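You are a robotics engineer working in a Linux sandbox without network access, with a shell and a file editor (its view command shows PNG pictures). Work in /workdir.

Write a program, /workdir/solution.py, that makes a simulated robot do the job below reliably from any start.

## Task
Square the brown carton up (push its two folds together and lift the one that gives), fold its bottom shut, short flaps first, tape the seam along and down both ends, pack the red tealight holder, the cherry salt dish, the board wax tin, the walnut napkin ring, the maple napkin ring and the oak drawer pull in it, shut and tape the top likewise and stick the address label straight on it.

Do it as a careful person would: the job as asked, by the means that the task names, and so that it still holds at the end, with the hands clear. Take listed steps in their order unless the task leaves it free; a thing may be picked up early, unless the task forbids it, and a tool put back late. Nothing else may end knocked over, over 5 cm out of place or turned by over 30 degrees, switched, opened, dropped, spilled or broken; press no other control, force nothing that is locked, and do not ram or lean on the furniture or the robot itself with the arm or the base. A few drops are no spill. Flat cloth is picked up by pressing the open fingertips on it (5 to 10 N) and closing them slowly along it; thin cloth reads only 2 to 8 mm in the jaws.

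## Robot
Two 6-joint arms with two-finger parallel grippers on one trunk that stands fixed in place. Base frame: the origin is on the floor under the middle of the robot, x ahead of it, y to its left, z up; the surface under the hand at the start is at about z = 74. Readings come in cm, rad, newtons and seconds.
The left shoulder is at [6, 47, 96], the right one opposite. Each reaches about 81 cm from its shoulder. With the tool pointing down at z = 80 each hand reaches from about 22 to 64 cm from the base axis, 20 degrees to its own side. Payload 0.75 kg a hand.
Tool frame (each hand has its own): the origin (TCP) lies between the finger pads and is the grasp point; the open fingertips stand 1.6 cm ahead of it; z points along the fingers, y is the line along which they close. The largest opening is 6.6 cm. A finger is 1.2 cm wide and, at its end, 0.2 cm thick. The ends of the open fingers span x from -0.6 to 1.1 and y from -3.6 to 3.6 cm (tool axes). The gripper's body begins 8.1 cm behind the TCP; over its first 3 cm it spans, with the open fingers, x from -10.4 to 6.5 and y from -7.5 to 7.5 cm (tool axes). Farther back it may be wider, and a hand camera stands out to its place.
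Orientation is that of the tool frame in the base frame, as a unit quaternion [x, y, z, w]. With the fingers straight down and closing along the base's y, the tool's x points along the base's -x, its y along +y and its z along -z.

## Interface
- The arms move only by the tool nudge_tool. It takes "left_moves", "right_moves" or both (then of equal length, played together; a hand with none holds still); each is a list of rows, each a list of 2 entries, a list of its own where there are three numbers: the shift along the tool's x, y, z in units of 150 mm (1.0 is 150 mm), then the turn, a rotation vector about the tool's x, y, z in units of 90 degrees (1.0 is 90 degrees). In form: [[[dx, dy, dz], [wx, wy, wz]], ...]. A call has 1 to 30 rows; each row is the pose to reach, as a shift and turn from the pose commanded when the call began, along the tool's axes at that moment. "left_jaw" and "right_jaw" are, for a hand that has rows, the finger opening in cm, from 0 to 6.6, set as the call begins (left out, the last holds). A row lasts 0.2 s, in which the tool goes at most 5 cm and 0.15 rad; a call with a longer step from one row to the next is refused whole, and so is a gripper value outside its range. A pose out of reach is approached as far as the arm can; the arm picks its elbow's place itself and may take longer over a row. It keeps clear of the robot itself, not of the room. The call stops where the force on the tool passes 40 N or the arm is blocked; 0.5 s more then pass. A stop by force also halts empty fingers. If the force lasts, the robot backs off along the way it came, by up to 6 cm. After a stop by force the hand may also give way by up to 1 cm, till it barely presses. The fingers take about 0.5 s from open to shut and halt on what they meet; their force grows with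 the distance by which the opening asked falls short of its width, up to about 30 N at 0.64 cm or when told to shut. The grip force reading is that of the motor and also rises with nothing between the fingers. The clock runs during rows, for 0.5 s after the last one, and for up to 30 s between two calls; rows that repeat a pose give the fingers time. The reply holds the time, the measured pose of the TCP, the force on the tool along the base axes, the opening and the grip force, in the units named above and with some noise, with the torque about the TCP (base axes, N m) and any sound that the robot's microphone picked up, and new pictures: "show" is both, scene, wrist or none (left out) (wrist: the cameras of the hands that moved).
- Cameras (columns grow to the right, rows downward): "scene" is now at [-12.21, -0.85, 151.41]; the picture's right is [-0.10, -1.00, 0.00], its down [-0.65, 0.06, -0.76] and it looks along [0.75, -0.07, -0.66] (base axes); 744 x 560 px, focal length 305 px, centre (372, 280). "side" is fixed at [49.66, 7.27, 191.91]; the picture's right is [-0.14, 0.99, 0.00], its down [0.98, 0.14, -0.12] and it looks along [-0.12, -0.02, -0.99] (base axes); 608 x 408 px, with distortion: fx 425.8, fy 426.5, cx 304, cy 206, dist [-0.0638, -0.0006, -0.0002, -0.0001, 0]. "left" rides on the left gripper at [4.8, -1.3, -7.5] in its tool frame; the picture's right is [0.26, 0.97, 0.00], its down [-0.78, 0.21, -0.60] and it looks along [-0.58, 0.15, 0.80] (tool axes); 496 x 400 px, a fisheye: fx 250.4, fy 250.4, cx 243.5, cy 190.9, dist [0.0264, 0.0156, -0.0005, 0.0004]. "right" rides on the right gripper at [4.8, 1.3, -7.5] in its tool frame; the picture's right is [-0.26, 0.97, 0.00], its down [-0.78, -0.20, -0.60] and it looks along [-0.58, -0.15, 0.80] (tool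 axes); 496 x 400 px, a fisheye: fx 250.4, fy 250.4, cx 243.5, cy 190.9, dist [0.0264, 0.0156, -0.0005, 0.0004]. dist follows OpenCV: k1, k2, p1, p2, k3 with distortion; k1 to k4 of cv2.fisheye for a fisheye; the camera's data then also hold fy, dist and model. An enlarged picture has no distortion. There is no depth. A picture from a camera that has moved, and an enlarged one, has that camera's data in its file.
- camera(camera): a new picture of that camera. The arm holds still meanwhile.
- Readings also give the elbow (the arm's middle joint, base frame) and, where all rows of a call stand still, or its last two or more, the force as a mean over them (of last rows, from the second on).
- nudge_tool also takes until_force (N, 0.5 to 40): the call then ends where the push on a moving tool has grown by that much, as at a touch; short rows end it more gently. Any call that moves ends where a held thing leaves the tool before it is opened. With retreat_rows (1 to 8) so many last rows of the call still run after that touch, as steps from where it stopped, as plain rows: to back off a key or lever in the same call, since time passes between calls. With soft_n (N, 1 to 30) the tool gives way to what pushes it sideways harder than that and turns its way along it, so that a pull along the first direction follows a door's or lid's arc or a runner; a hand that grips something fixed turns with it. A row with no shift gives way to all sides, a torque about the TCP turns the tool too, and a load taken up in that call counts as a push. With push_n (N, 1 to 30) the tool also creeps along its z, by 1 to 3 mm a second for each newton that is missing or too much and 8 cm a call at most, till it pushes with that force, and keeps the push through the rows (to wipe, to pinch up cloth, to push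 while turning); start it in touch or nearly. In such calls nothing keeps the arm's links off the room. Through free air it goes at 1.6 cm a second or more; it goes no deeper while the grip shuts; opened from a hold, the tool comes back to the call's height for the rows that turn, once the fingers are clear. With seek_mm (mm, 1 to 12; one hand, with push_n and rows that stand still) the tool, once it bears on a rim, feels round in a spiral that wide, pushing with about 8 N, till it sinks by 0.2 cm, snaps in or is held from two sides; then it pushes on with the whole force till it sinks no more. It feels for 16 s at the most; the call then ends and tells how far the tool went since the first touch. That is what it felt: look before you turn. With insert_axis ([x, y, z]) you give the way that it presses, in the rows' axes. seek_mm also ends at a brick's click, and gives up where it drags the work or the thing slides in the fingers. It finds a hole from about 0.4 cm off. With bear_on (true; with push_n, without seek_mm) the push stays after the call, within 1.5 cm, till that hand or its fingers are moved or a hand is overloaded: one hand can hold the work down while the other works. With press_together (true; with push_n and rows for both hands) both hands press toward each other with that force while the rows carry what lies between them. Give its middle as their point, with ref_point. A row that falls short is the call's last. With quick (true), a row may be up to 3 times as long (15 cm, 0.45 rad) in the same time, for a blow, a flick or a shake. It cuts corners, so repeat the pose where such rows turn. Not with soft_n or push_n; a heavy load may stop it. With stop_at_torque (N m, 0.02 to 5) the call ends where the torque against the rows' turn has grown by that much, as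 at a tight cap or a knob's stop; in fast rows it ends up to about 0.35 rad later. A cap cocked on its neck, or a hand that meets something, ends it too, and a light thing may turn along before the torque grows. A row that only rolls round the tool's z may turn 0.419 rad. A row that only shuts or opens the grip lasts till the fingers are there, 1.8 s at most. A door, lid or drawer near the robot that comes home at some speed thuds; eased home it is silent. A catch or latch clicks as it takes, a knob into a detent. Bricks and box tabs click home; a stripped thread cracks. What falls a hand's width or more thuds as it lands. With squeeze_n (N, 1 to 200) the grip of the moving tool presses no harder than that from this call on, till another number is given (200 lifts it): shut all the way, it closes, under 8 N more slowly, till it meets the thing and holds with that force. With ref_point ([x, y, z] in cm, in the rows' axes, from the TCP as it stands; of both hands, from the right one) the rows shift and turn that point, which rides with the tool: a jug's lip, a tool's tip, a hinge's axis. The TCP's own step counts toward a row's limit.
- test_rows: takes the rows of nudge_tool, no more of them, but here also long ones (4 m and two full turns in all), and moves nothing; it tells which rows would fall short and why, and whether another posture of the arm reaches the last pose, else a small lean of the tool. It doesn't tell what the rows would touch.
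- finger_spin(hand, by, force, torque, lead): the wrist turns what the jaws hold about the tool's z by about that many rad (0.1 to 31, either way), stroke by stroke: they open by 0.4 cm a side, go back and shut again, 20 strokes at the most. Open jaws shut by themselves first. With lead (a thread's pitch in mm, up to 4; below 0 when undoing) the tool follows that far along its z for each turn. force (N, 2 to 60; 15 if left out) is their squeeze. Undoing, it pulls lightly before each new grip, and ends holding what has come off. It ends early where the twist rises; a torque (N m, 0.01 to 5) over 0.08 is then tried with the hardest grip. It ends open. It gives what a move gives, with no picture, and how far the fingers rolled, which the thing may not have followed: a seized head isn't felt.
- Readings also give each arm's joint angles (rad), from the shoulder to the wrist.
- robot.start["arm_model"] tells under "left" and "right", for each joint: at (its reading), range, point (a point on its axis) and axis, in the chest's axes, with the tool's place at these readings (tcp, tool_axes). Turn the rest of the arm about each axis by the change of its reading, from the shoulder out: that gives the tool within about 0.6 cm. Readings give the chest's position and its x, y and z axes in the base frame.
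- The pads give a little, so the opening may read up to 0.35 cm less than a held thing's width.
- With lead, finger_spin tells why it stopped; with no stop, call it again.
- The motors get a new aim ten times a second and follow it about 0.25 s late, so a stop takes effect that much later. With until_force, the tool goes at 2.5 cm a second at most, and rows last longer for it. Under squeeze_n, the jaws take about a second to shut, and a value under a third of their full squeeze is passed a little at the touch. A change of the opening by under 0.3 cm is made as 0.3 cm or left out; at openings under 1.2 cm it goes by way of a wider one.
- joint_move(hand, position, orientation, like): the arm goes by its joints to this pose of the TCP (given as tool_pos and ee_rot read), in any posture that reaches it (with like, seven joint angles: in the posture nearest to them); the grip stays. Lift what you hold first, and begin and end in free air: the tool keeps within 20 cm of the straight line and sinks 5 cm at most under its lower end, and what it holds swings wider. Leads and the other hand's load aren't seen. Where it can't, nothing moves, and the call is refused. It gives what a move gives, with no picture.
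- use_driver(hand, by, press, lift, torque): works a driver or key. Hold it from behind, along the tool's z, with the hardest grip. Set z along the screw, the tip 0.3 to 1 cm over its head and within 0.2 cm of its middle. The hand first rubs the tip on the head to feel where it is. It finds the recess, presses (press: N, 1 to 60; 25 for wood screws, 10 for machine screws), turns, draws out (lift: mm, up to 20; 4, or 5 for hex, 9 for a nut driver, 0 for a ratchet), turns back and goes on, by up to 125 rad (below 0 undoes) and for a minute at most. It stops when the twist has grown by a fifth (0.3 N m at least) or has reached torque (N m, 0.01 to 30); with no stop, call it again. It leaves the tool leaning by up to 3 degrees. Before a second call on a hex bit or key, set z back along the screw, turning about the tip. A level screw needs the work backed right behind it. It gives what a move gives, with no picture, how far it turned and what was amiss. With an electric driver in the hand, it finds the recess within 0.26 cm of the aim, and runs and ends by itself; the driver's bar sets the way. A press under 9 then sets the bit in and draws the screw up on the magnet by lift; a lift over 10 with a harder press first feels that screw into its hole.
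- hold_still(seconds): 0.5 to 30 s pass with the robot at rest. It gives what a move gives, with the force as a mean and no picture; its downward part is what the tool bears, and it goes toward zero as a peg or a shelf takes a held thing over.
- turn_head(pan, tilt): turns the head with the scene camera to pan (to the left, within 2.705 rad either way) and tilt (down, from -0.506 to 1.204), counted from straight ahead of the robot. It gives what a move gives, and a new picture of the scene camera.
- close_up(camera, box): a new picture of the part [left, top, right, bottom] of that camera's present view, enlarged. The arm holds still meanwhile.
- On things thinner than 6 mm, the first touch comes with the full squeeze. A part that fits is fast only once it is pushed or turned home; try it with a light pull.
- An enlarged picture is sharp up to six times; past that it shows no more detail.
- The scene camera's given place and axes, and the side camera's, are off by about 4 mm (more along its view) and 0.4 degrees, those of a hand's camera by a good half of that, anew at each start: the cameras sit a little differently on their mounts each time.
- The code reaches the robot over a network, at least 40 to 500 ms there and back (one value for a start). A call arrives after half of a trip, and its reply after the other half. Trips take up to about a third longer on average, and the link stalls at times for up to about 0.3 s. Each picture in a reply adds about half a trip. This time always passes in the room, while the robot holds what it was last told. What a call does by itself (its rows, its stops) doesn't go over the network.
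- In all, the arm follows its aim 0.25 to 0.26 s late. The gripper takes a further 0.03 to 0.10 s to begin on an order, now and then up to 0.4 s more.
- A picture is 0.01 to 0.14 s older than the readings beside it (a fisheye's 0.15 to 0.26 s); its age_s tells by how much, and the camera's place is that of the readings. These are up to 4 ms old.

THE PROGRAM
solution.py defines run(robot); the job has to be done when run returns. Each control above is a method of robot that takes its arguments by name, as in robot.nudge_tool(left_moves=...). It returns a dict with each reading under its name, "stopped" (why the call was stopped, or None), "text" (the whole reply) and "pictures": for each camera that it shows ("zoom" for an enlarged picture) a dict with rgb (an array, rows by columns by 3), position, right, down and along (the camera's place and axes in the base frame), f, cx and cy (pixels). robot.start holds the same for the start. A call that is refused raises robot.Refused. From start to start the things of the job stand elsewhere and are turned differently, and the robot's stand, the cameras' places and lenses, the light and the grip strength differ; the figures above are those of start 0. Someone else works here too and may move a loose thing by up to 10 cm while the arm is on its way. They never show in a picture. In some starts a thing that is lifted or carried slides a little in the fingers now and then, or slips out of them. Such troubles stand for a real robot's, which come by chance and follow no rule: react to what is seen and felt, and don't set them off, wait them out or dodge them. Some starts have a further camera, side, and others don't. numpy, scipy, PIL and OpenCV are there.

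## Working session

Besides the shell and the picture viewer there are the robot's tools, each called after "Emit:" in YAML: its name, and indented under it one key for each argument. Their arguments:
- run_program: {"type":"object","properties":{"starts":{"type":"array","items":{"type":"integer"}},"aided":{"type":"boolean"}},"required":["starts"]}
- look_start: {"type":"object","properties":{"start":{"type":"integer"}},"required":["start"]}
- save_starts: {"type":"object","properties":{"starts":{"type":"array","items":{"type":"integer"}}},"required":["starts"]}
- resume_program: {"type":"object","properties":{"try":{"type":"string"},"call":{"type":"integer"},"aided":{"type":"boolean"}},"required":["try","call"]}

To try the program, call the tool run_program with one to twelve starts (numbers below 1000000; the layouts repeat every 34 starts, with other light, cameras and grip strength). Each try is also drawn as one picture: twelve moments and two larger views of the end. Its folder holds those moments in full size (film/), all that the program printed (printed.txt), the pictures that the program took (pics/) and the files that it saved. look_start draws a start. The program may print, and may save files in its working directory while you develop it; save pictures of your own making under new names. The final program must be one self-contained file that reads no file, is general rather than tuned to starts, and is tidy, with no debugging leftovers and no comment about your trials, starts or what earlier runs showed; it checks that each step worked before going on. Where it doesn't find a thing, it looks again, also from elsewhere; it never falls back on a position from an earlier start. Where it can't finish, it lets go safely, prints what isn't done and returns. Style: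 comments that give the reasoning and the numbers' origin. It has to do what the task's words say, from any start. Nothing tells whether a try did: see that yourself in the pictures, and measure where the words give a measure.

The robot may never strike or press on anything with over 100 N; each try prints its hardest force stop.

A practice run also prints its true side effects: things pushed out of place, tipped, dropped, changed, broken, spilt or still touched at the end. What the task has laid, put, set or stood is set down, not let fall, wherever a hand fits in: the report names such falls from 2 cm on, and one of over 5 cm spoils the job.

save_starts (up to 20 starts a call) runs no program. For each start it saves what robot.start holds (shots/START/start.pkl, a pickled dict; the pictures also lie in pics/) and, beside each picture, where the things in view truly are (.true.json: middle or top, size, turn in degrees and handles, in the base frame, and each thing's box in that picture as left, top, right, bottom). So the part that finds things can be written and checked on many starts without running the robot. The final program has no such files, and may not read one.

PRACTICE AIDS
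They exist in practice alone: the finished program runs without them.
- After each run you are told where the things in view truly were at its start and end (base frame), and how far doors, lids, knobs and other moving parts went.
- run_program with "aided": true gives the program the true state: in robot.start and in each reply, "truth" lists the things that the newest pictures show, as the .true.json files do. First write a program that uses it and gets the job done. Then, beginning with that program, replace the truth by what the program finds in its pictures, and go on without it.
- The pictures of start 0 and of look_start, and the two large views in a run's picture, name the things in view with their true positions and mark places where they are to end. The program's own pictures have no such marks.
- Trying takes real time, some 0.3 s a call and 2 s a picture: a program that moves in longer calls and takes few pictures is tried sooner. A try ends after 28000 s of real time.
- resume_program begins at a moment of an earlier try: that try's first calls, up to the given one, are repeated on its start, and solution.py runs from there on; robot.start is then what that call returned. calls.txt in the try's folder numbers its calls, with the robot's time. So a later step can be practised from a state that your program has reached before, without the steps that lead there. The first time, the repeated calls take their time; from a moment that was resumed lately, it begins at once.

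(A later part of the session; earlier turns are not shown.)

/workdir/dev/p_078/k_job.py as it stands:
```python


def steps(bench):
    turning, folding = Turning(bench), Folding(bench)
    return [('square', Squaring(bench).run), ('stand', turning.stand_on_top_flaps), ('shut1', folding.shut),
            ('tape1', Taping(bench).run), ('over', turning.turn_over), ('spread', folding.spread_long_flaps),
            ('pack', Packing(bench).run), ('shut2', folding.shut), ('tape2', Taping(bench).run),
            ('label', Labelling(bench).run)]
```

```bash
cd /workdir/dev/p; cat a_core.py
```

```text
"""Makes up a folding carton with two arms: square, shut, tape, pack, shut, tape, label.

Lengths are in cm, forces in N, and angles in degrees unless a name says otherwise. A pose is
(position, rotation matrix) of a TCP in the base frame. A third entry, where there is one, is the
force that the work is expected to put on the tool there.
"""
import itertools
from contextlib import suppress
from functools import partial

import cv2
import numpy as np
from scipy import ndimage
from scipy.optimize import least_squares
from scipy.spatial.transform import Rotation

X, Y, Z = np.eye(3)
NONE = np.zeros(3)
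rad, deg = np.radians, np.degrees
TABLE = 74.0  # height of the work top, from the task's words; the fingertips check it by touch
DECK_FRONT, DECK_TOP = 18.0, 83.0  # the robot's own deck, on which the arms stand


class Trouble(Exception):
    """A step did not come out as it should."""


class Halted(Trouble):
    """The robot cut a move short, or would have had to."""


# ---------------------------------------------------------------------------------------------
# Geometry
# ---------------------------------------------------------------------------------------------

def vec(*values):
    return np.array(values, float)


def unit(v):
    return np.asarray(v, float) / np.linalg.norm(v)


def spin(rotation_vector):
    return Rotation.from_rotvec(rotation_vector).as_matrix()


def spin_of(R):
    return Rotation.from_matrix(R).as_rotvec()


def turn(axis, angle):
    return spin(unit(axis) * rad(angle))


def heading(angle):
    """The level unit vector at this angle from the base's x."""
    return vec(np.cos(rad(angle)), np.sin(rad(angle)), 0)


def azimuth(v):
    return float(deg(np.arctan2(v[1], v[0])))


def level(v):
    return vec(v[0], v[1], 0)


def left_of(v):
    return vec(-v[1], v[0], 0)


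def wrap(angle, period=360):
    return (angle + period / 2) % period - period / 2


def frame_zx(z, x):
    """Tool axes with the fingers along z and the tool's x as near to x as may be."""
    z = unit(z)
    x = unit(x - z * (x @ z))
    return np.column_stack([x, np.cross(z, x), z])


def frame_zy(z, y):
    return frame_zx(z, np.cross(y, z))


def leaning(*leans):
    """Direction of fingers that point down while the wrist leans by (way, angle) pairs."""
    return -unit(Z + sum(np.tan(rad(angle)) * way for way, angle in leans))


DOWN = frame_zy(-Z, Y)
TIP = vec(0, 0, 1.6)  # the fingertips in the tool frame


def tip_at(point, R, force=NONE):
    """The pose that puts the fingertips at a point."""
    return point - R @ TIP, R, force


# ---------------------------------------------------------------------------------------------
# The arms
# ---------------------------------------------------------------------------------------------

def about_y(a):
    return np.array([[np.cos(a), 0, np.sin(a)], [0, 1, 0], [-np.sin(a), 0, np.cos(a)]])


def about_z(a):
    return np.array([[np.cos(a), -np.sin(a), 0], [np.sin(a), np.cos(a), 0], [0, 0, 1]])


class Arm:
    """Kinematics of one arm, how it gives under load, and what it was last told.

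    Joint angles are in rad, without the third entry of the readings, which never moves. "Read"
    poses are those of the robot's interface, "true" ones have the calibration applied.
    """

    # Links and joint ranges as in robot.start["arm_model"]; the upper arm is cranked by BEND.
    UPPER, FORE, HAND, BEND = 30.59, 30.0, 20.0, 0.1974
    REACH = 60.0  # from the shoulder to the wrist, with the elbow still bent by 16 degrees
    LOW = vec(-3.054, -1.815, 0.035, -3.054, -1.8326, -3.054)
    HIGH = vec(3.054, 1.2217, 3.107, 3.054, 2.199, 3.054)
    # The servos of this arm type: give per N m, dead band of their friction and standing bias.
    # Friction grows by 0.55 of the give that the weight causes. The last joint's give includes
    # that of the fingers.
    GIVE = rad([0.5, 0.14, 0.14, 1.0, 0.4, 4.0])
    DEAD = rad([0.1, 0.23, 0.2, 0.18, 0.22, 0.17])
    BIAS = rad([0, 0.2, -0.14, 0, 0, -0.1])

    def __init__(self, name, side):
        self.name, self.side = name, side
        self.shoulder = vec(6, 47 * side, 96)
        self.calibrate(np.zeros(11))
        self.load = []        # (force, point in the tool frame) of what the hand carries
        self.push_at = TIP    # where the expected force of a pose acts
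        self.aim = None       # true pose aimed at, with its expected force
        self.sent = None      # read pose last commanded: the rows of the next call start from it
        self.q = None         # joint angles of the aim
        self.jaw = None       # opening last asked for
        self.slack = np.zeros(6)  # -1..1: on which side of its dead band each joint stands

    def calibrate(self, errors):
        """Takes six joint zero errors, the base's shift and the base's tilt about x and y."""
        self.errors = errors
        self.zero, self.shift = errors[:6], errors[6:9]
        self.tilt = spin(vec(errors[9], errors[10], 0))

    def chain(self, q):
        """Read TCP, tool axes, elbow, wrist and the joints' axes at these angles."""
        waist = about_z(-self.side * q[0])
        elbow = self.shoulder + waist @ about_y(q[1] + self.BEND)[:, 2] * self.UPPER
        fore = waist @ about_y(q[1] + q[2])
        wrist = elbow + fore[:, 2] * self.FORE
        rolled = fore @ about_z(-self.side * q[3])
        R = rolled @ about_y(q[4]) @ about_z(-self.side * q[5])
        axes = [-self.side * Z, waist[:, 1], waist[:, 1], -self.side * fore[:, 2], rolled[:, 1],
                -self.side * R[:, 2]]
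        return wrist + R[:, 2] * self.HAND, R, elbow, wrist, axes

    def true_pose(self, q):
        p, R = self.chain(q + self.zero)[:2]
        return self.shoulder + self.shift + self.tilt @ (p - self.shoulder), self.tilt @ R

    def postures(self, p, R):
        """The joint angles within range that give a true pose: the wrist flipped or not."""
        R = self.tilt.T @ R
        w = self.tilt.T @ (p - self.shift - self.shoulder) - R[:, 2] * self.HAND
        cosine = (w @ w - self.UPPER ** 2 - self.FORE ** 2) / (2 * self.UPPER * self.FORE)
        if abs(cosine) > 1:
            return []
        bend = np.arccos(cosine)
        lean = np.arctan2(np.hypot(w[0], w[1]), w[2]) - np.arctan2(
            self.FORE * np.sin(bend), self.UPPER + self.FORE * cosine)
        waist = np.arctan2(w[1], w[0])
        M = (about_z(waist) @ about_y(lean + bend)).T @ R
        found = []
        for s in (1, -1):
            q = vec(-self.side * waist, lean - self.BEND, bend + self.BEND,
                    -self.side * np.arctan2(s * M[1, 2], s * M[0, 2]),
                    s * np.arccos(np.clip(M[2, 2], -1, 1)),
                    -self.side * np.arctan2(s * M[2, 1], -s * M[2, 0]))
            q = wrap(q - self.zero, 2 * np.pi)
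            if np.all(q >= self.LOW) and np.all(q <= self.HIGH):
                found.append(q)
        return found

    def posture(self, p, R, like=None, bend=0):
        """Of those, the one with the wrist bent down (1) or up (-1), else the nearest to some angles."""
        like = self.q if like is None else like
        found = self.postures(p, R)
        if not found:
            raise Halted(f"the {self.name} hand can't reach {np.round(p)}")
        return min(found, key=lambda q: (q[4] * bend < 0, np.abs(q - like).sum()))

    def within_reach(self, pose):
        """The pose, leant toward the shoulder about its point of work if the wrist is too far out."""
        p, R = pose[:2]
        pivot = p + R @ self.push_at
        wrist, shoulder = p - R[:, 2] * self.HAND - pivot, self.shoulder + self.shift - pivot
        # Low down, the shoulder's stop leaves less reach: the elbow has to bend to get there.
        below = np.arccos(unit(wrist - shoulder)[2]) - (self.HIGH[1] + self.BEND + self.zero[1] - 0.02)
        reach = min(self.REACH, (self.UPPER + self.FORE) * np.cos(max(below, 0)))
        a, b = np.linalg.norm(wrist), np.linalg.norm(shoulder)
        angles = np.arccos(np.clip([wrist @ shoulder / (a * b),
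                                    (a * a + b * b - reach ** 2) / (2 * a * b)], -1, 1))
        if angles[0] <= angles[1]:
            return pose
        lean = turn(np.cross(wrist, shoulder), min(deg(angles[0] - angles[1]), 20))
        return (pivot + lean @ (p - pivot), lean @ R) + tuple(pose[2:])

    def ease(self, *poses):
        """Degrees from the nearest joint stop, or from a straight elbow or wrist, along poses."""
        way = []
        for pose in poses:
            found = [q for q in self.postures(*pose[:2]) if q[4] > 0]
            if not found or (way and np.abs(found[0] - way[-1]).max() > 1.5):  # a wrist would flip
                return -90
            way += found
        q = np.array(way)
        return deg(min((q - self.LOW).min(), (self.HIGH - q).min(), q[:, 2].min() - self.BEND,
                       np.abs(q[:, 4]).min() - 0.1))

    def torques(self, q, force=NONE):
        """Joint torques in N m: from the weights (link masses in kg), and from a force."""
        p, R, elbow, wrist, axes = self.chain(q)
        hubs = [self.shoulder, self.shoulder, elbow, wrist, wrist, wrist]
        links = [(0.8, 0.3 * self.shoulder + 0.7 * elbow, 1), (0.75, (elbow + wrist) / 2, 2),
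                 (0.12, wrist + 3 * R[:, 2], 4), (0.75, wrist + R @ vec(-1, 0, 10), 5)]
        weights = [(-9.81 * mass * Z, at, last) for mass, at, last in links]
        weights += [(weight, p + R @ at, 5) for weight, at in self.load]

        def total(forces):
            F, at, last = (np.array(column) for column in zip(*forces))
            moments = np.cross(at[None] - np.array(hubs)[:, None], F[None])
            borne = last[None] >= np.arange(6)[:, None]
            return np.einsum('jki,ji,jk->j', moments, np.array(axes), borne) / 100

        return total(weights), total([(force, p + R @ self.push_at, 5)])

    def command_for(self, q, force=NONE):
        """The angles to ask for, so that the soft joints come to rest at q."""
        weight, push = self.torques(q, force)
        friction = self.DEAD + 0.55 * np.abs(weight) * self.GIVE
        return q - (weight + push) * self.GIVE - self.BIAS + self.slack * friction


class Body:
    """The robot, moved in true coordinates and with the give of its joints allowed for."""

    ROW_SHIFT, ROW_TURN, ROWS = 4.9, 0.148, 30  # just inside the limits of nudge_tool

    def __init__(self, robot):
        self.robot = robot
        self.reading = self.start = robot.start
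        self.left, self.right = Arm('left', 1), Arm('right', -1)
        self.arms = (self.left, self.right)
        self.heard = []
        for arm in self.arms:
            arm.q = self.angles(arm)
            arm.aim = self.pose(arm) + (NONE,)
            arm.sent = arm.chain(arm.q)[:2]

    def call(self, control, **arguments):
        try:
            reply = getattr(self.robot, control)(**arguments)
        except self.robot.Refused as refusal:
            raise Halted(f'{control} was refused: {refusal}') from refusal
        if 'left_tool_pos' in reply:
            self.reading = reply
        for line in reply['text'].splitlines():
            if line.startswith('heard'):
                self.heard += [word.strip() for word in line[6:].split(',')]
        return reply

    def angles(self, arm):
        return np.delete(np.array(self.reading[arm.name + '_joint angles'], float), 2)

    def joints(self, arm):
        """The angles, and what the finer reading of the position adds to them."""
        q = self.angles(arm)
        return q, np.array(self.reading[arm.name + '_tool_pos']) - arm.chain(q)[0]

    def pose(self, arm):
        """True pose now."""
        q, fine = self.joints(arm)
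        p, R = arm.true_pose(q)
        return p + fine, R

    def tip(self, arm):
        p, R = self.pose(arm)
        return p + R @ TIP

    def lag(self, arm):
        """How far the hand stands from its aim: what it touches shows in this."""
        return self.pose(arm)[0] - arm.aim[0]

    def opening(self, arm):
        return self.reading[arm.name + '_gripper_width']

    def wait(self, seconds):
        self.call('hold_still', seconds=seconds)

    def anchor(self, arm):
        """Sends the hand to its aim again by an absolute move; the rows of later calls build on it."""
        asked = arm.command_for(arm.q)
        p, R = arm.chain(asked)[:2]
        reply = self.call('joint_move', hand=arm.name, position=p.tolist(),
                          orientation=Rotation.from_matrix(R).as_quat().tolist(),
                          like=np.insert(asked, 2, 0).tolist())
        arm.sent = p, R
        if reply['stopped']:
            self.halt(reply['stopped'])

    @staticmethod
    def arc(arm, pose, bend=1):
        """A way to a pose that is even in the joints, so that it may change the wrist's bend."""
        goal = arm.posture(*arm.within_reach(pose)[:2], bend=bend)
        return list(np.linspace(arm.q, goal, int(np.abs(goal - arm.q).max() / 0.11) + 2)[1:])

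    def move(self, left=None, right=None, step=4.0, twist=0.12, hold=0, **options):
        """Takes one hand or both through poses or joint angles, by step cm and twist rad to a row."""
        ways = {arm: [way] if isinstance(way, tuple) else list(way)
                for arm, way in zip(self.arms, (left, right)) if way is not None}
        rows = self.plan(ways, step, twist)
        rows += rows[-1:] * hold
        for first in range(0, len(rows), self.ROWS):
            batch = rows[first:first + self.ROWS]
            for arm in ways:
                p0, R0 = arm.sent
                arm.jaw = options.get(arm.name + '_jaw', arm.jaw)
                options[arm.name + '_moves'] = [
                    [(R0.T @ (p - p0) / 15).tolist(), (spin_of(R0.T @ R) / (np.pi / 2)).tolist()]
                    for p, R in (row[arm][0] for row in batch)]
            reply = self.call('nudge_tool', **options)
            for arm in ways:
                arm.sent, arm.aim, arm.q, arm.slack = batch[-1][arm]
            if reply['stopped']:
                self.halt(reply['stopped'])
            if 'out of reach' in reply['text']:
                self.halt('a hand fell short of its way')
        if any(np.abs(self.angles(arm) - arm.q).max() > 1.5 for arm in ways):
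            self.halt('a wrist has flipped')

    def plan(self, ways, step, twist):
        """Rows as {arm: (read pose to ask for, aim, its angles, slack)}."""
        def between(a, b, share):
            pose = (a[0] + (b[0] - a[0]) * share, a[1] @ spin(spin_of(a[1].T @ b[1]) * share))
            return pose + tuple(f + (g - f) * share for f, g in zip(a[2:], b[2:]))

        def parts(pairs, shift, angle):
            need = [1e-6]
            for a, b in pairs:
                need += [np.linalg.norm(b[0] - a[0]) / shift,
                         np.linalg.norm(spin_of(a[1].T @ b[1])) / angle]
                # The softest way to push gives 1 cm for about 4 N.
                need += [np.linalg.norm(g - f) / 4 / shift for f, g in zip(a[2:], b[2:])]
            return int(np.ceil(max(need) - 1e-7))

        last = {arm: (arm.sent, arm.aim, arm.q, arm.slack) for arm in ways}
        before = {arm: arm.slack for arm in ways}
        rows = []
        try:
            for index in range(max(map(len, ways.values()))):
                legs, jointed = {}, {}
                for arm, way in ways.items():
                    goal = way[min(index, len(way) - 1)]
                    if not isinstance(goal, tuple):
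                        jointed[arm], goal = (last[arm][2], goal), arm.true_pose(goal)
                    legs[arm] = (last[arm][1], (goal + (NONE,))[:3])
                count = parts(legs.values(), step, twist)
                for i in range(1, count + 1):
                    new = {}
                    for arm, (a, b) in legs.items():
                        was = last[arm][2]
                        if arm in jointed:
                            q = np.average(jointed[arm], axis=0, weights=(count - i, i))
                            aim = arm.true_pose(q) + (NONE,)
                        else:
                            aim = arm.within_reach(between(a, b, i / count))
                            q = arm.posture(*aim[:2], like=was)
                        if np.abs(q - was).max() > 0.9:
                            raise Halted(f'the {arm.name} wrist would flip near {np.round(aim[0])}')
                        # A joint crosses its dead band once it has turned back by about 0.1 deg.
                        arm.slack = np.clip(arm.slack + (q - was) / rad(0.08), -1, 1)
                        new[arm] = (arm.chain(arm.command_for(q, aim[2]))[:2], aim, q, arm.slack)
                    fine = parts([(last[arm][0], new[arm][0]) for arm in ways],
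                                 self.ROW_SHIFT, self.ROW_TURN)
                    rows += [{arm: (between(last[arm][0], new[arm][0], j / fine),) + new[arm][1:]
                              for arm in ways} for j in range(1, fine + 1)]
                    last = new
        finally:
            for arm in ways:
                arm.slack = before[arm]
        return rows

    def shift(self, arm, by, **options):
        self.move(**{arm.name: (arm.aim[0] + by, arm.aim[1])}, **options)

    def go(self, arm, way, **options):
        self.move(**{arm.name: way}, **options)

    def jaws(self, arm, width, rows=4, **options):
        self.move(**{arm.name: arm.aim, arm.name + '_jaw': width}, hold=rows - 1, **options)

    def halt(self, reason):
        """After a stop the robot's aims are no longer ours: start afresh from where it stands."""
        for arm in self.arms:
            arm.q = self.angles(arm)
            arm.aim = self.pose(arm) + (NONE,)
            arm.sent = arm.chain(arm.q)[:2]
        raise Halted(reason)
```

```bash
cd /workdir/dev/p; cat d_bench.py k_job.py
```

```text
# ---------------------------------------------------------------------------------------------
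# The bench: what stands where, and how the arms and the camera really sit
# ---------------------------------------------------------------------------------------------

def hand_points(opening):
    """Points on the outside of a gripper, in its tool frame."""
    points = [(x, side * (opening / 2 + y), z) for side in (1, -1)
              for z, xs, y in ((1.6, (-0.2, 0.9), 0.15), (-1.4, (-1.3, 1.5), 1.5),
                               (-3.2, (-2.1, 2.1), 2.4), (-5, (-2.9, 2.9), 2.8)) for x in xs]
    for xs, ys, zs in (((-3, 3), np.linspace(-7.6, 7.6, 7), (-7.5, -10)),       # the fingers' rail
                       ((4.3, 6.3), (-2.3, 0, 2.3), (-7.3, -9.5)),              # the hand camera
                       ((-6, -9, -11.5), (-2.3, 2.3), (-8.3, -12.5)),           # a block opposite it
                       ((-3.5, 0, 3.5), (-3.5, 0, 3.5), (-14, -17, -20))):      # the wrist
        points += itertools.product(xs, ys, zs)
    return np.array(points, float)


def swept(poses, opening):
    """The same points for a hand in some poses."""
    return np.concatenate([pose[0] + hand_points(opening) @ pose[1].T for pose in poses])


def read_pose(reading, arm):
    return (vec(*reading[arm.name + '_tool_pos']),
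            Rotation.from_quat(reading[arm.name + '_ee_rot']).as_matrix())


def park(arm):
    """Where a hand waits, out of the camera's view of the table."""
    return vec(25, 44 * arm.side, 104), DOWN


class Bench:
    """Knows the table's things and keeps the calibration."""

    # Fingertip x, y (toward the hand's own side) and z, the wrist's lean along x and along that y,
    # and the hand's yaw. Chosen so that the camera sees both tips and each joint's error shows.
    SHOWS = [(24, 37, 88, 15, -20, 20), (33, 29, 87, 25, 25, 0), (42, 38, 87, 30, 25, 0),
             (45, 38, 87, -15, 15, 60), (30, 23, 87, -5, 35, 20), (24, 28, 102, -10, 20, 40),
             (25, 23, 102, 15, 5, 60), (29, 9, 96, 25, 25, 20), (45, 4, 88, -5, 0, 0),
             (27, 1, 88, 15, 35, 10), (29, -14, 88, 15, 30, 10), (27, -10, 102, 15, 30, -10)]
    # How large the errors are expected to be, after the robot's description: see Arm.calibrate
    # and View.remount for their order.
    ARM_ERRORS = np.r_[rad([1, 0.7, 0.7, 3, 3, 3]), 0.8, 0.8, 0.4, rad([0.3, 0.3])]
    ERRORS = np.r_[ARM_ERRORS, ARM_ERRORS, 0.4, 0.4, 0.6, rad([0.4, 0.4, 0.4])]

    def __init__(self, body):
        self.body = body
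        self.errors = np.zeros(28)  # in units of ERRORS
        self.shots, self.touches = [], []
        self.whole = None
        self.goods = make_goods()  # those that are still to be packed
        self.board, self.gun, self.label = make_board(), make_gun(), make_label()
        self.carton, self.surveyed = None, False
        self.front = self.back = None  # x of the table's front edge and of the standing card

    # ----- looking -----

    def prepare(self):
        self.anchor()
        self.whole = self.body.call('turn_head', pan=0, tilt=0.8)['pictures']['scene']
        self.calibrate()
        self.survey()

    def close_up(self, camera, size, pixels, spare):
        low, high = pixels.min(axis=0), pixels.max(axis=0)
        part = size * np.clip(np.max((high - low + 2 * spare) / size), 1 / 6, 0.99)
        corner = np.clip((low + high - part) / 2, 0, size - 1 - part)
        box = [int(v) for v in np.r_[corner, corner + part]]
        return self.body.call('close_up', camera=camera, box=box)['pictures']['zoom']

    def view(self, points, margin=0):
        """A close-up by the scene camera that shows the points with a margin in cm."""
        points = np.reshape(points, (-1, 3))
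        mount = (self.errors * self.ERRORS)[22:]
        whole = View(self.whole, mount)
        spare = margin * whole.scale(points.mean(axis=0))
        return View(self.close_up('scene', whole.size, whole.project(points), spare), mount)

    def hand_view(self, arm, points, margin=0):
        """Likewise by a hand's camera, a fisheye: its pixels grow with the angle from its axis."""
        start, (p, R) = self.body.start, self.body.pose(arm)
        whole = View(start['pictures'][arm.name]).carried(read_pose(start, arm), (p, R))
        local = (np.reshape(points, (-1, 3)) - whole.position) @ whole.axes.T
        aside = np.linalg.norm(local[:, :2], axis=1, keepdims=True)
        pixels = whole.centre + whole.f * np.arctan2(aside, local[:, 2:]) * local[:, :2] / aside
        spare = margin * whole.f / np.linalg.norm(local.mean(axis=0))
        picture = self.close_up(arm.name, whole.size, pixels, spare)
        return View(picture).carried(read_pose(self.body.reading, arm), (p, R))

    def edges(self, points, margin=0):
        return Edges(self.view(points, margin))

    def retire(self, *arms):
        self.body.move(**{arm.name: self.body.arc(arm, park(arm)) for arm in arms or self.body.arms},
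                       step=4.8, twist=0.14)

    def anchor(self):
        self.retire()
        for arm in self.body.arms:
            self.body.anchor(arm)

    def let_go(self, arm):
        """What a hand still carries is set down before the fingers open."""
        body = self.body
        if arm.jaw == 0 and body.opening(arm) > 0.15:
            if arm.load:
                with suppress(Halted):
                    body.shift(arm, (TABLE + 2 - arm.aim[0][2]) * Z, step=1, until_force=12)
            body.jaws(arm, min(body.opening(arm) + 2.5, 6.6))
        arm.load, arm.push_at = [], TIP

    def draw_back(self):
        """After a failed step: each hand lets go, backs off along its fingers, rises and is parked."""
        for arm in self.body.arms:
            self.let_go(arm)
            p, R = arm.aim[:2]
            p = p - 3 * R[:, 2]
            if p[2] < 98:
                with suppress(Halted):
                    self.body.go(arm, [(p, R), (vec(*p[:2], 98), R)], step=1.5)
        self.anchor()

    def regain(self):
        """Makes ready for another attempt at a step."""
        self.draw_back()
        if self.surveyed:
            self.see_carton(reach=4, others=self.carton.variants(), arm=self.body.left)

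    def looks(self, points, reach, arm=None):
        """Pictures and how far to search them: near the points, then as far off as someone may
        have moved a thing. With a free hand, then also with that hand aside and by its camera.
        """
        for reach in (reach, 12.0):
            yield self.edges(points, reach), reach
        if arm:
            self.retire(arm)
            yield self.edges(points, 20), 20.0
            middle = np.reshape(points, (-1, 3)).mean(axis=0)
            outward = unit(level(middle - arm.shoulder))
            pose = level(middle) - 16 * outward + 100 * Z, frame_zx(-Z, -outward)
            self.body.go(arm, self.body.arc(arm, pose), step=4.8, twist=0.14, hold=2,
                         **{arm.name + '_jaw': 6.6})
            edges = Edges(self.hand_view(arm, points, 12))
            self.retire(arm)
            yield edges, 12.0

    def spot(self, thing):
        """Finds a thing again. The hand on its side of the table has to be free."""
        arm = self.body.left if thing.place[1] > 0 else self.body.right
        for edges, reach in self.looks(thing.points(), 3.0, arm):
            place, merit = thing.find(edges, thing.place, (reach, reach))
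            log('  spot', thing.name, reach, place.round(1), f'{merit:.2f}')
            if merit > 0.4:
                thing.place = place
                return
        raise Trouble(f"the {thing.name} can't be seen")

    def spot_ware(self, ware):
        """Likewise for a ware, which stands lower if it is no longer on the board."""
        def on_board():
            return self.board.distance(placed(NONE, *ware.place)) <= 0

        self.spot(ware)
        if on_board() != (ware.foot > 0):
            self.spot(self.board)
            ware.foot = BOARD * on_board()
            self.spot(ware)

    def see_carton(self, shape=(), reach=2.0, others=(), arm=None):
        """Finds the carton again, or one of some other guesses, and fits the named state entries."""
        for edges, reach in self.looks(self.carton.panels(), reach, arm):
            turns = range(-8, 9, 4) if reach < 12 else range(-45, 46, 5)
            found = [guess.located(edges, (reach, reach), turns) for guess in (self.carton, *others)]
            if shape:
                found = [guess.refined(edges, [0, 1, 2, *shape], [0.4, 0.4, 1] + [4] * len(shape))
                         for guess in found]
            carton = max(found, key=lambda guess: guess.fit)
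            log_seen(carton)
            if carton.fit > 0.36:
                self.carton = carton
                return edges
        raise Trouble("the carton isn't where or how it should be")

    def survey(self):
        """Finds everything on the table; the hands are out of the way."""
        edges = self.edges([(21, 0, TABLE), (78, 0, TABLE), (45, -66, TABLE), (45, 60, TABLE)])
        self.front, self.back = self.table_front(edges), self.card_front(edges.view)
        for thing, near, reach in ((self.board, (50, 30), (22, 28)), (self.gun, (48, -25), (20, 25)),
                                   (self.label, (52, -45), (22, 22))):
            thing.place = thing.find(edges, vec(*near), reach)[0]
            self.spot(thing)
        edges = self.edges(self.board.at(self.board.spots), 6)
        for ware in self.goods:
            ware.place, merit = ware.find(edges, self.board.place[:2], (16, 16))
            if merit < 0.5:
                self.spot_ware(ware)
        edges = self.edges(block((22, -36, TABLE), (66, 36, TABLE)))
        self.carton = Carton([44, 0, 0] + FLAT).located(edges, (16, 22), range(-180, 180, 3))
        self.see_carton(arm=self.body.left)
        self.surveyed = True

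    @staticmethod
    def table_front(edges):
        """The farthest long edge across the view; the deck hides the table nearer than x = 22."""
        shifts = np.arange(22, 34, 0.25)[:, None] * X
        scores = np.max([edges.sweep(line(vec(-lean, -40, TABLE), vec(lean, 40, TABLE)), shifts, 1)
                         for lean in np.arange(-2, 2.1, 0.25)], axis=0)
        return np.max(shifts[scores > 0.7, 0], initial=22.0)

    @staticmethod
    def card_front(view):
        """The nearest wide patch of white behind the carton: the foot of the instruction card."""
        xs, ys = np.arange(50, 76.0), np.arange(-30, 21.0)
        tints = sample(view.tints(), view.project(np.stack(np.meshgrid(xs, ys, TABLE), -1)[:, :, 0]))
        white = (np.linalg.norm(tints[..., :2] - (-0.17, 0.26), axis=-1) < 0.12) & (tints[..., 2] > -0.15)
        return np.min(xs[ndimage.binary_opening(white, np.ones((9, 2))).any(axis=0)], initial=76.0)

    def room(self, points, without=()):
        """The least distance from points (last but one axis) to what is not to be touched."""
        things = [self.board, self.gun, self.label] + self.goods
        gaps = [thing.distance(points) for thing in things if thing not in without]
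        gaps.append(np.maximum(points[..., 0] - DECK_FRONT, points[..., 2] - DECK_TOP) - 1)
        card = self.back + 0.4 * (points[..., 2] - TABLE)  # it leans back, behind the carton
        gaps.append(card - points[..., 0] + 99 * (np.abs(points[..., 1] + 4) > 29))
        gaps.append(points[..., 1] - self.label.place[1] + 15)  # a wall may stand right of the feeder
        return np.min(gaps, axis=(0, -1))

    # ----- calibrating -----

    def calibrate(self):
        """Shows the camera each open hand in twelve poses and fits the errors to what it saw."""
        body, self.shots = self.body, []
        for arm in body.arms:
            for x, y, z, ahead, aside, yaw in self.SHOWS:
                R = frame_zy(leaning((X, ahead), (arm.side * Y, aside)), heading(90 + arm.side * yaw))
                pose = tip_at(vec(x, arm.side * y, z), R)
                body.go(arm, body.arc(arm, pose), step=4.8, twist=0.14, hold=1,
                        **{arm.name + '_jaw': 6.6})
                view = self.view(pose[0], 8)
                self.shots.append(FingerShot(view, arm, *body.joints(arm)))
            self.retire(arm)
        for shot in self.shots:
            shot.search(2.8)  # the tips lie up to 2.5 cm from where they are read
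        for noise in (15, 5):
            self.adjust(noise)
        for reach, noise in ((12, 3), (6, 1.5), (3, 1)):
            for shot in self.shots:
                shot.snap(reach)
            self.adjust(noise)
        for arm in body.arms:
            misses = np.concatenate([shot.misses() for shot in self.shots if shot.arm is arm])
            if np.sum(np.abs(misses) < 1) < 200:  # of some 800 outline points
                raise Trouble(f'the {arm.name} fingers could not be made out')
        for shot in self.shots:
            shot.forget_picture()

    def adjust(self, noise=1.0):
        """Least squares over the finger outlines, the touches of the table and the priors."""
        def apply(errors):
            errors = errors * self.ERRORS
            self.body.left.calibrate(errors[:11])
            self.body.right.calibrate(errors[11:22])
            for shot in self.shots:
                shot.view.remount(errors[22:])

        def residuals(errors):
            apply(errors)
            misses = np.concatenate([shot.misses() for shot in self.shots]) / noise
            # Stray marks count little, and about nine neighbouring marks make one measurement.
            misses = np.sign(misses) * np.sqrt(2 * np.log1p(misses ** 2 / 2)) / 3
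            heights = [lowest(*arm.true_pose(q)) + fine[2] - TABLE for arm, q, fine in self.touches]
            return np.r_[misses, np.divide(heights, 0.06), errors]

        self.errors = least_squares(residuals, self.errors, max_nfev=25, ftol=1e-4).x
        apply(self.errors)
        for arm in self.body.arms:
            arm.aim = arm.true_pose(arm.q) + arm.aim[2:]


def lowest(p, R):
    """Height of the shut fingertips' lowest corner."""
    return (p + block((-0.16, -0.14, 1.6), (0.84, 0.14, 1.6)) @ R.T)[:, 2].min()


# ---------------------------------------------------------------------------------------------
# The job
# ---------------------------------------------------------------------------------------------

ATTEMPTS = 4  # at each step; every one starts from a fresh look at the carton


class Job:
    def __init__(self, bench):
        self.bench = bench
        turning, packing = Turning(bench), Packing(bench)
        self.folding, self.taping = Folding(bench), Taping(bench)
        self.steps = [
            ('finding the things', bench.prepare),
            ('squaring the carton up', Squaring(bench).run),
            ('standing it bottom up', turning.stand_on_top_flaps),
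            ('shutting and taping its bottom', self.seal),
            ('turning it over', turning.turn_over),
            ('moving it within reach', turning.shunt),
            ('opening its top', self.folding.spread_long_flaps),
            *((f'packing the {ware.name}', partial(packing.pack, ware)) for ware in bench.goods),
            ('shutting and taping its top', self.seal),
            ('putting the tape gun back', self.taping.slide_home),
            ('sticking the label on', Labelling(bench).run)]

    def seal(self):
        self.folding.shut()
        self.taping.run()

    def attempt(self, what, step):
        """Tells whether the step was done."""
        for attempt in range(ATTEMPTS):
            try:
                if attempt:
                    self.bench.regain()
                step()
                return True
            except Trouble as trouble:
                log_trouble(trouble)
                print(f'Trouble with {what}: {trouble}.')
        return False

    def run(self):
        for done, (what, step) in enumerate(self.steps):
            if not self.attempt(what, step):
                for tidy_up in (self.bench.draw_back, self.taping.slide_home, self.bench.draw_back):
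                    with suppress(Trouble):
                        tidy_up()
                print('Not done: ' + '; '.join(what for what, _ in self.steps[done:]) + '.')
                return
        print('The carton is packed, taped and labelled.')


def run(robot):
    Job(Bench(Body(robot))).run()
```

```bash
cd /workdir/dev/p; cat dev.py; cat ../u2.py; cat ../LL
```

```text
# ================================ development only ================================
import pickle, glob, time, os
from PIL import Image
np.set_printoptions(precision=2, suppress=True, linewidth=200)
def log(*a):
    with open('log.txt', 'a') as f: print(*a, file=f)
class Dev:
    shots = [(-12.6, -5.4)]; n = 0; seen = {}; truth = {}; body = None
_call = Body.call
def call(self, control, **k):
    Dev.body = self
    r = _call(self, control, **k); Dev.n += 1
    if r.get('truth'): Dev.truth = {t['name']: t for t in r['truth']}; Dev.seen.update(Dev.truth)
    if r.get('stopped'): log(f'  [{Dev.n}] stopped:', r['stopped'][:160])
    for l in r['text'].splitlines():
        if 'out of reach' in l: log(f'  [{Dev.n}]', l[:200])
    if r.get('pictures'):
        with open('pics.pkl', 'ab') as f:
            pickle.dump(dict(n=Dev.n, reading={k: v for k, v in self.reading.items() if k not in ('pictures', 'text', 'truth', 'arm_model')}, truth=dict(Dev.seen), now=list(Dev.truth)), f)
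    return r
Body.call = call
def st(tag='', hands='lr', tr=None):
    b = Dev.body; f = lambda v: ','.join(f'{x:.1f}' for x in v); o = f'[{Dev.n}] {tag}'
    for arm in b.arms:
        if arm.name[0] in hands: o += f' | {arm.name[0]} tip={f(b.tip(arm))} e={f(b.lag(arm))} F={",".join("%.0f" % x for x in b.reading[arm.name + "_force"])} w={b.opening(arm)}'
    log(o + (' | ' + trs(tr) if tr else ''))
def trs(keys='all'):
    o = []
    for n, t in Dev.truth.items():
        if n == 'brown carton': o.insert(0, f'C {t["centre"]} yaw {t["yaw"]:.0f} tilt {t["tilt"]}')
        elif 'now' in t: o.append(''.join(w[0] for w in n[13:].replace(" flap", "").replace("bottom", "B").replace("top", "T").split()) + f'={t["now"]:.0f}')
    return ' '.join(sorted(x for x in o if keys == 'all' or x[0] == 'C' or x[:2] in keys.split()))
def save(job, tag):
    st0 = job.body.start; job.body.start = {k: v for k, v in st0.items() if k != 'arm_model'}
    rb = job.body.robot; rd = job.body.reading; job.body.robot = None; job.body.reading = {k: v for k, v in rd.items() if k not in ('pictures', 'arm_model')}
    def flat(o, memo={}): return o
    import copyreg, io
    class P(pickle.Pickler):
        def reducer_override(s, o):
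            if type(o).__name__ in CLASSES and not isinstance(o, type): return (eval, (f"__import__('types').SimpleNamespace(cls_='{type(o).__name__}')",), o.__dict__)
            return NotImplemented
    with open(f'ck_{tag}.pkl', 'wb') as f: P(f).dump((job, Dev.n, Dev.seen))
    job.body.robot = rb; job.body.reading = rd; log(f'== {tag} at call {Dev.n}')
CLASSES = ('Body', 'Arm', 'Bench', 'Carton', 'Thing', 'FingerShot', 'View')
def revive(o, memo):
    if id(o) in memo: return memo[id(o)]
    if hasattr(o, 'cls_'):
        n = memo[id(o)] = object.__new__(globals()[o.cls_]); n.__dict__.update({k: revive(v, memo) for k, v in o.__dict__.items() if k != 'cls_'}); return n
    if type(o) in (list, tuple): return type(o)(revive(v, memo) for v in o)
    if type(o) is dict: return {k: revive(v, memo) for k, v in o.items()}
    return o
def restore(robot, run, tag):
    """run: glob of run folders; the checkpoint whose truth is nearest to robot.start's is taken"""
    now = {t['name']: t for t in robot.start.get('truth') or []}; best = []
    for f in sorted(glob.glob(f'/workdir/runs/{run}*/ck_{tag}.pkl')):
        raw, n, seen = pickle.load(open(f, 'rb')); rd = raw.body.reading
        d = sum(np.abs(np.subtract(t['centre'], seen[k]['centre'])).sum() for k, t in now.items() if k in seen and 'centre' in t)
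        d += sum(np.abs(np.subtract(rd[k], robot.start[k])).sum() for k in ('left_tool_pos', 'right_tool_pos') if k in robot.start)
        best.append((round(d, 1), -len(best), f, raw, n, seen))
    d, _, f, raw, Dev.n, Dev.seen = min(best, key=lambda b: b[:2]); log('restored', f, d)
    Dev.start = int(f.split('start')[-1].split('/')[0].split('_')[0])
    job = revive(raw, {}); job.body.robot = robot; Dev.body = job.body
    return job
_plan = Body.plan
def plan(self, ways, *a):
    rows = _plan(self, ways, *a); Dev.rows = [{arm.name: r[arm] for arm in r} for r in rows]; return rows
Body.plan = plan
_move = Body.move
def move(self, *a, **k):
    try: _move(self, *a, **k)
    finally:
        with open('moves.pkl', 'ab') as f:
            pickle.dump(dict(n=Dev.n, rows=getattr(Dev, 'rows', None), hold=k.get('hold', 0), tag=getattr(Dev, 'tag', ''), zero={a.name: a.errors for a in self.arms}, load={a.name: a.load for a in self.arms},
                             reading={k: v for k, v in self.reading.items() if k not in ('pictures', 'text', 'truth', 'arm_model')}), f)
Body.move = move
def ctruth():
    t = Dev.seen['brown carton']; return vec(*t['centre'][:2], t['yaw'])
def log_seen(c):
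    t = Dev.seen.get('brown carton', {}); log(f'  [{Dev.n}] seen', c.state[:4].round(1), c.state[4:8].round(), f'fit {c.fit:.2f}', trs())
def log_fold(job, tag):
    l, r = job.corners(); t = Dev.seen['brown carton']
    log(f'  [{Dev.n}] {tag}: h {l[2]-74:.2f},{r[2]-74:.2f} span {np.linalg.norm(r-l):.2f}', f"lw {Dev.seen['brown carton left wall']['now']:.0f}/{t['tilt']:.0f} yaw {t['yaw']:.0f}")

def cpose():
    """true carton: tube middle, e, n (standing only)"""
    c = Dev.seen['brown carton']; a = rad(c['yaw']); u = vec(np.cos(a), np.sin(a), 0); e = u if u[0] > 0 else -u
    b = Dev.truth.get('brown carton back wall')
    if b is not None and 'brown carton' in Dev.truth: m = (vec(*c['centre']) + vec(*b['centre'])) / 2
    else: m = vec(*c['centre']) + 8.17 * left_of(u) * (1 if c['centre'][2] > 83 else -1)
    return m, e, left_of(e)
def cstr():
    m, e, n = cpose(); return f'C {m[0]:.1f},{m[1]:.1f},{m[2]-74:.1f} y{azimuth(e):.0f} t{Dev.seen["brown carton"]["tilt"]:.0f} w{Dev.seen["brown carton left wall"]["now"]:.0f}'
def fstr(end=None):
    if end is None: end = 'bottom' if Dev.seen['brown carton']['centre'][2] > 83 else 'top'
    return end[0] + ' ' + ' '.join(f'{w[0]}{Dev.truth.get(f"brown carton {w} {end} flap", {}).get("now", np.nan):.0f}' for w in ('left', 'right', 'front', 'back'))
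def f1(v): return ','.join(f'{x:.1f}' for x in v)
def log_hand(step, tag, *arms):
    b = step.body
    log(f'  [{Dev.n}] {tag}:', *[f'{a.name[0]} lag {f1(b.lag(a))} w {b.opening(a)} |' for a in arms], cstr())
def log_flaps(step, tag):
    b = step.body; log(f'  [{Dev.n}] {tag}:', fstr(), '| lag', *[f1(b.lag(a)) for a in b.arms], cstr())
def log_gun(step, tag):
    b = step.body; g = Dev.seen['red tape gun']; C = vec(*g['centre']); H = vec(*g['handles'][0]); u = unit(C - H)
    p, R = b.pose(b.right); w = unit(np.cross(u, R[:, 1])); a = turn(w, 10.25) @ u; r = C + 14 * a + 5.1 * np.cross(w, a)
    m, e, n = cpose(); top = m + 5.2 * Z; d = r - top; v = p + R @ b.right.push_at - top
    log(f'  [{Dev.n}] {tag}: roller {d@e:.1f},{d@n:.1f},{d[2]:.1f} rigid {v@e:.1f},{v@n:.1f},{v[2]:.1f} p{deg(np.arctan2(-a[2], a@e)):.0f} lean {deg(np.arcsin(a@n)):.0f} lag {f1(b.lag(b.right))} w {b.opening(b.right)}', ','.join(b.heard), fstr()[-7:], cstr()[:-7])
def log_goods(step):
    m, e, n = cpose()
    log('    ', *[f"{k.split()[-2][:4]}({d@e:.1f},{d@n:.1f},{t['foot_top_z'][0]-74:.1f})t{t['tilt']:.0f}" for k in Packing.SLOTS if k in Dev.seen for t in [Dev.seen[k]] for d in [vec(*t['centre']) - m] if np.linalg.norm(d) < 13], cstr())
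def log_label(step, tag):
    t = Dev.seen['address label']; m, e, n = cpose(); d = vec(*t['centre']) - m - 5.2 * Z; b = step.body
    log(f'  [{Dev.n}] {tag}: label {d@e:.1f},{d@n:.1f},{d[2]:.1f} yaw {wrap(t["yaw"]-azimuth(e)-90,180):.0f} tilt {t["tilt"]} lag {f1(b.lag(b.right))} w {b.opening(b.right)}', cstr())
def log_seen(c):
    log(f'  [{Dev.n}] seen', f1(c.state[:4]), c.state[4:8].round().astype(int), f'fit {c.fit:.2f} |', cstr(), fstr())
NAMES = 'seen square stand tape1 over shunt spread p1 p2 p3 p4 p5 pack tape2 home label'.split()
def log_trouble(t):
    import traceback
    log('RETRY', f'[{Dev.n}]', t, [f.name for f in traceback.extract_tb(t.__traceback__)][1:6]); st('x'); log(cstr(), fstr())
def drive(robot, first=None, last='label', run='*', tries=4):
    """runs the steps from `first` (restored from the checkpoint before it) to `last`"""
    import traceback
    globals()['ATTEMPTS'] = tries
    try:
        i = NAMES.index(first or 'seen')
        bench = restore(robot, run, NAMES[i - 1]) if i else Bench(Body(robot)); Dev.body = bench.body
        job = Job(bench); names = [n for n in NAMES if n not in NAMES[7:13 - len(bench.goods)]]
        todo = [(n, s) for n, s in zip(names, job.steps) if i <= NAMES.index(n) <= NAMES.index(last)]
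        def wrapped(name, f):
            def g():
                Dev.tag = name; f(); save(bench, name)
                if name == 'seen': open('places.txt', 'w').write(repr(dict(front=float(bench.front), back=float(bench.back), **{t.name: [round(float(v), 2) for v in t.place] for t in [bench.gun, bench.board, bench.label] + bench.goods})))
            return g
        job.steps = [(what, wrapped(n, f)) for n, (what, f) in todo]; job.run()
        return bench
    except Exception: log('CRASH', traceback.format_exc())

def log_shot(step, tag, arm, points, margin):
    log_view(step, tag, step.bench.view(points, margin) if arm is None else step.bench.hand_view(arm, points, margin))
def log_view(step, tag, v):
    with open('views.pkl', 'ab') as f:
        pickle.dump(dict(n=Dev.n, tag=tag, step=Dev.tag, rgb=v.rgb.astype(np.uint8), position=v.position, right=v.axes[0], down=v.axes[1], along=v.axes[2], f=v.f, cx=v.centre[0], cy=v.centre[1], truth=dict(Dev.seen),
                         carton=(step.carton.state, step.carton.height), places={t.name: t.place for t in step.bench.goods + [step.bench.gun, step.bench.label]}, poses=[step.body.pose(a) for a in step.body.arms]), f)
def log_side(step, tag):
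    b = step.body; p, R = b.pose(b.right); pt = p + R @ b.right.push_at
    if 'side' in b.start['pictures']:
        w = View(b.start['pictures']['side']); log_view(step, 'side ' + tag, View(step.bench.close_up('side', w.size, w.project(pt[None]), 10 * w.scale(pt))))
    log_shot(step, 'scene ' + tag, None, pt + 3 * Z, 10)
def _safe(f):
    def g(*a, **k):
        try: return f(*a, **k)
        except Exception as x: log('  logfail', f.__name__, repr(x)); return ''
    return g
for _n in [n for n in globals() if n.startswith('log_') or n in ('cstr', 'fstr', 'st')]: globals()[_n] = _safe(globals()[_n])
"""helpers for runs of the new-style program"""
import sys,glob,json,os,pickle
sys.path.insert(0,'/workdir/dev/p')
import numpy as np, cv2
from PIL import Image
np.set_printoptions(precision=2, suppress=True, linewidth=200)
def lib(*files):
    g={}; exec('\n'.join(open('/workdir/dev/p/'+f).read() for f in files),g); return g
def runs(n): return sorted(glob.glob(f'/workdir/runs/{int(n):03d}_*'),key=lambda p:int(p.split('start')[-1]))
def sno(run): return int(run.split('start')[-1])
def loadp(path):
    path=path.replace('.png',''); d=json.load(open(path+'.json'))
    for k in ('position','right','down','along','dist'):
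        if k in d: d[k]=np.array(d[k],float)
    d['rgb']=np.array(Image.open(path+'.png').convert('RGB')); return d
def unp(f):
    out=[]
    with open(f,'rb') as fh:
        while True:
            try: out.append(pickle.load(fh))
            except EOFError: return out
def shots(run):
    """[(record, path)] of the program's own pictures"""
    fs=[f for f in sorted(glob.glob(run+'/pics/*.png'),key=lambda f:int(os.path.basename(f).split('_')[0])) if not os.path.basename(f).startswith('000')]
    rs=unp(run+'/pics.pkl'); return list(zip(rs,fs[-len(rs):]))
def grid(ims,cols,w=None,out='/tmp/m.png',labels=None):
    ims=[np.array(Image.open(i).convert('RGB')) if isinstance(i,str) else i for i in ims]
    ims=[np.dstack([i]*3) if i.ndim==2 else i for i in ims]
    if w: ims=[cv2.resize(i,(w,int(i.shape[0]*w/i.shape[1])),interpolation=cv2.INTER_AREA) for i in ims]
    H=max(i.shape[0] for i in ims); W=max(i.shape[1] for i in ims); o=np.zeros((H*((len(ims)+cols-1)//cols),W*cols,3),np.uint8)
    for k,i in enumerate(ims):
        i=np.ascontiguousarray(i.astype(np.uint8))
        if labels: cv2.putText(i,str(labels[k]),(3,15),0,0.5,(255,255,0),1,cv2.LINE_AA)
        o[k//cols*H:k//cols*H+i.shape[0],k%cols*W:k%cols*W+i.shape[1]]=i
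    Image.fromarray(o).save(out)
#!/bin/bash
# logs of all starts of run(s) $1 ; $2 = grep pattern
cd /workdir; for d in $(ls -d runs/$1_* | sort -V); do echo "#### $d"; grep -E "${2:-.}" $d/log.txt | cut -c1-${3:-200}; done
```

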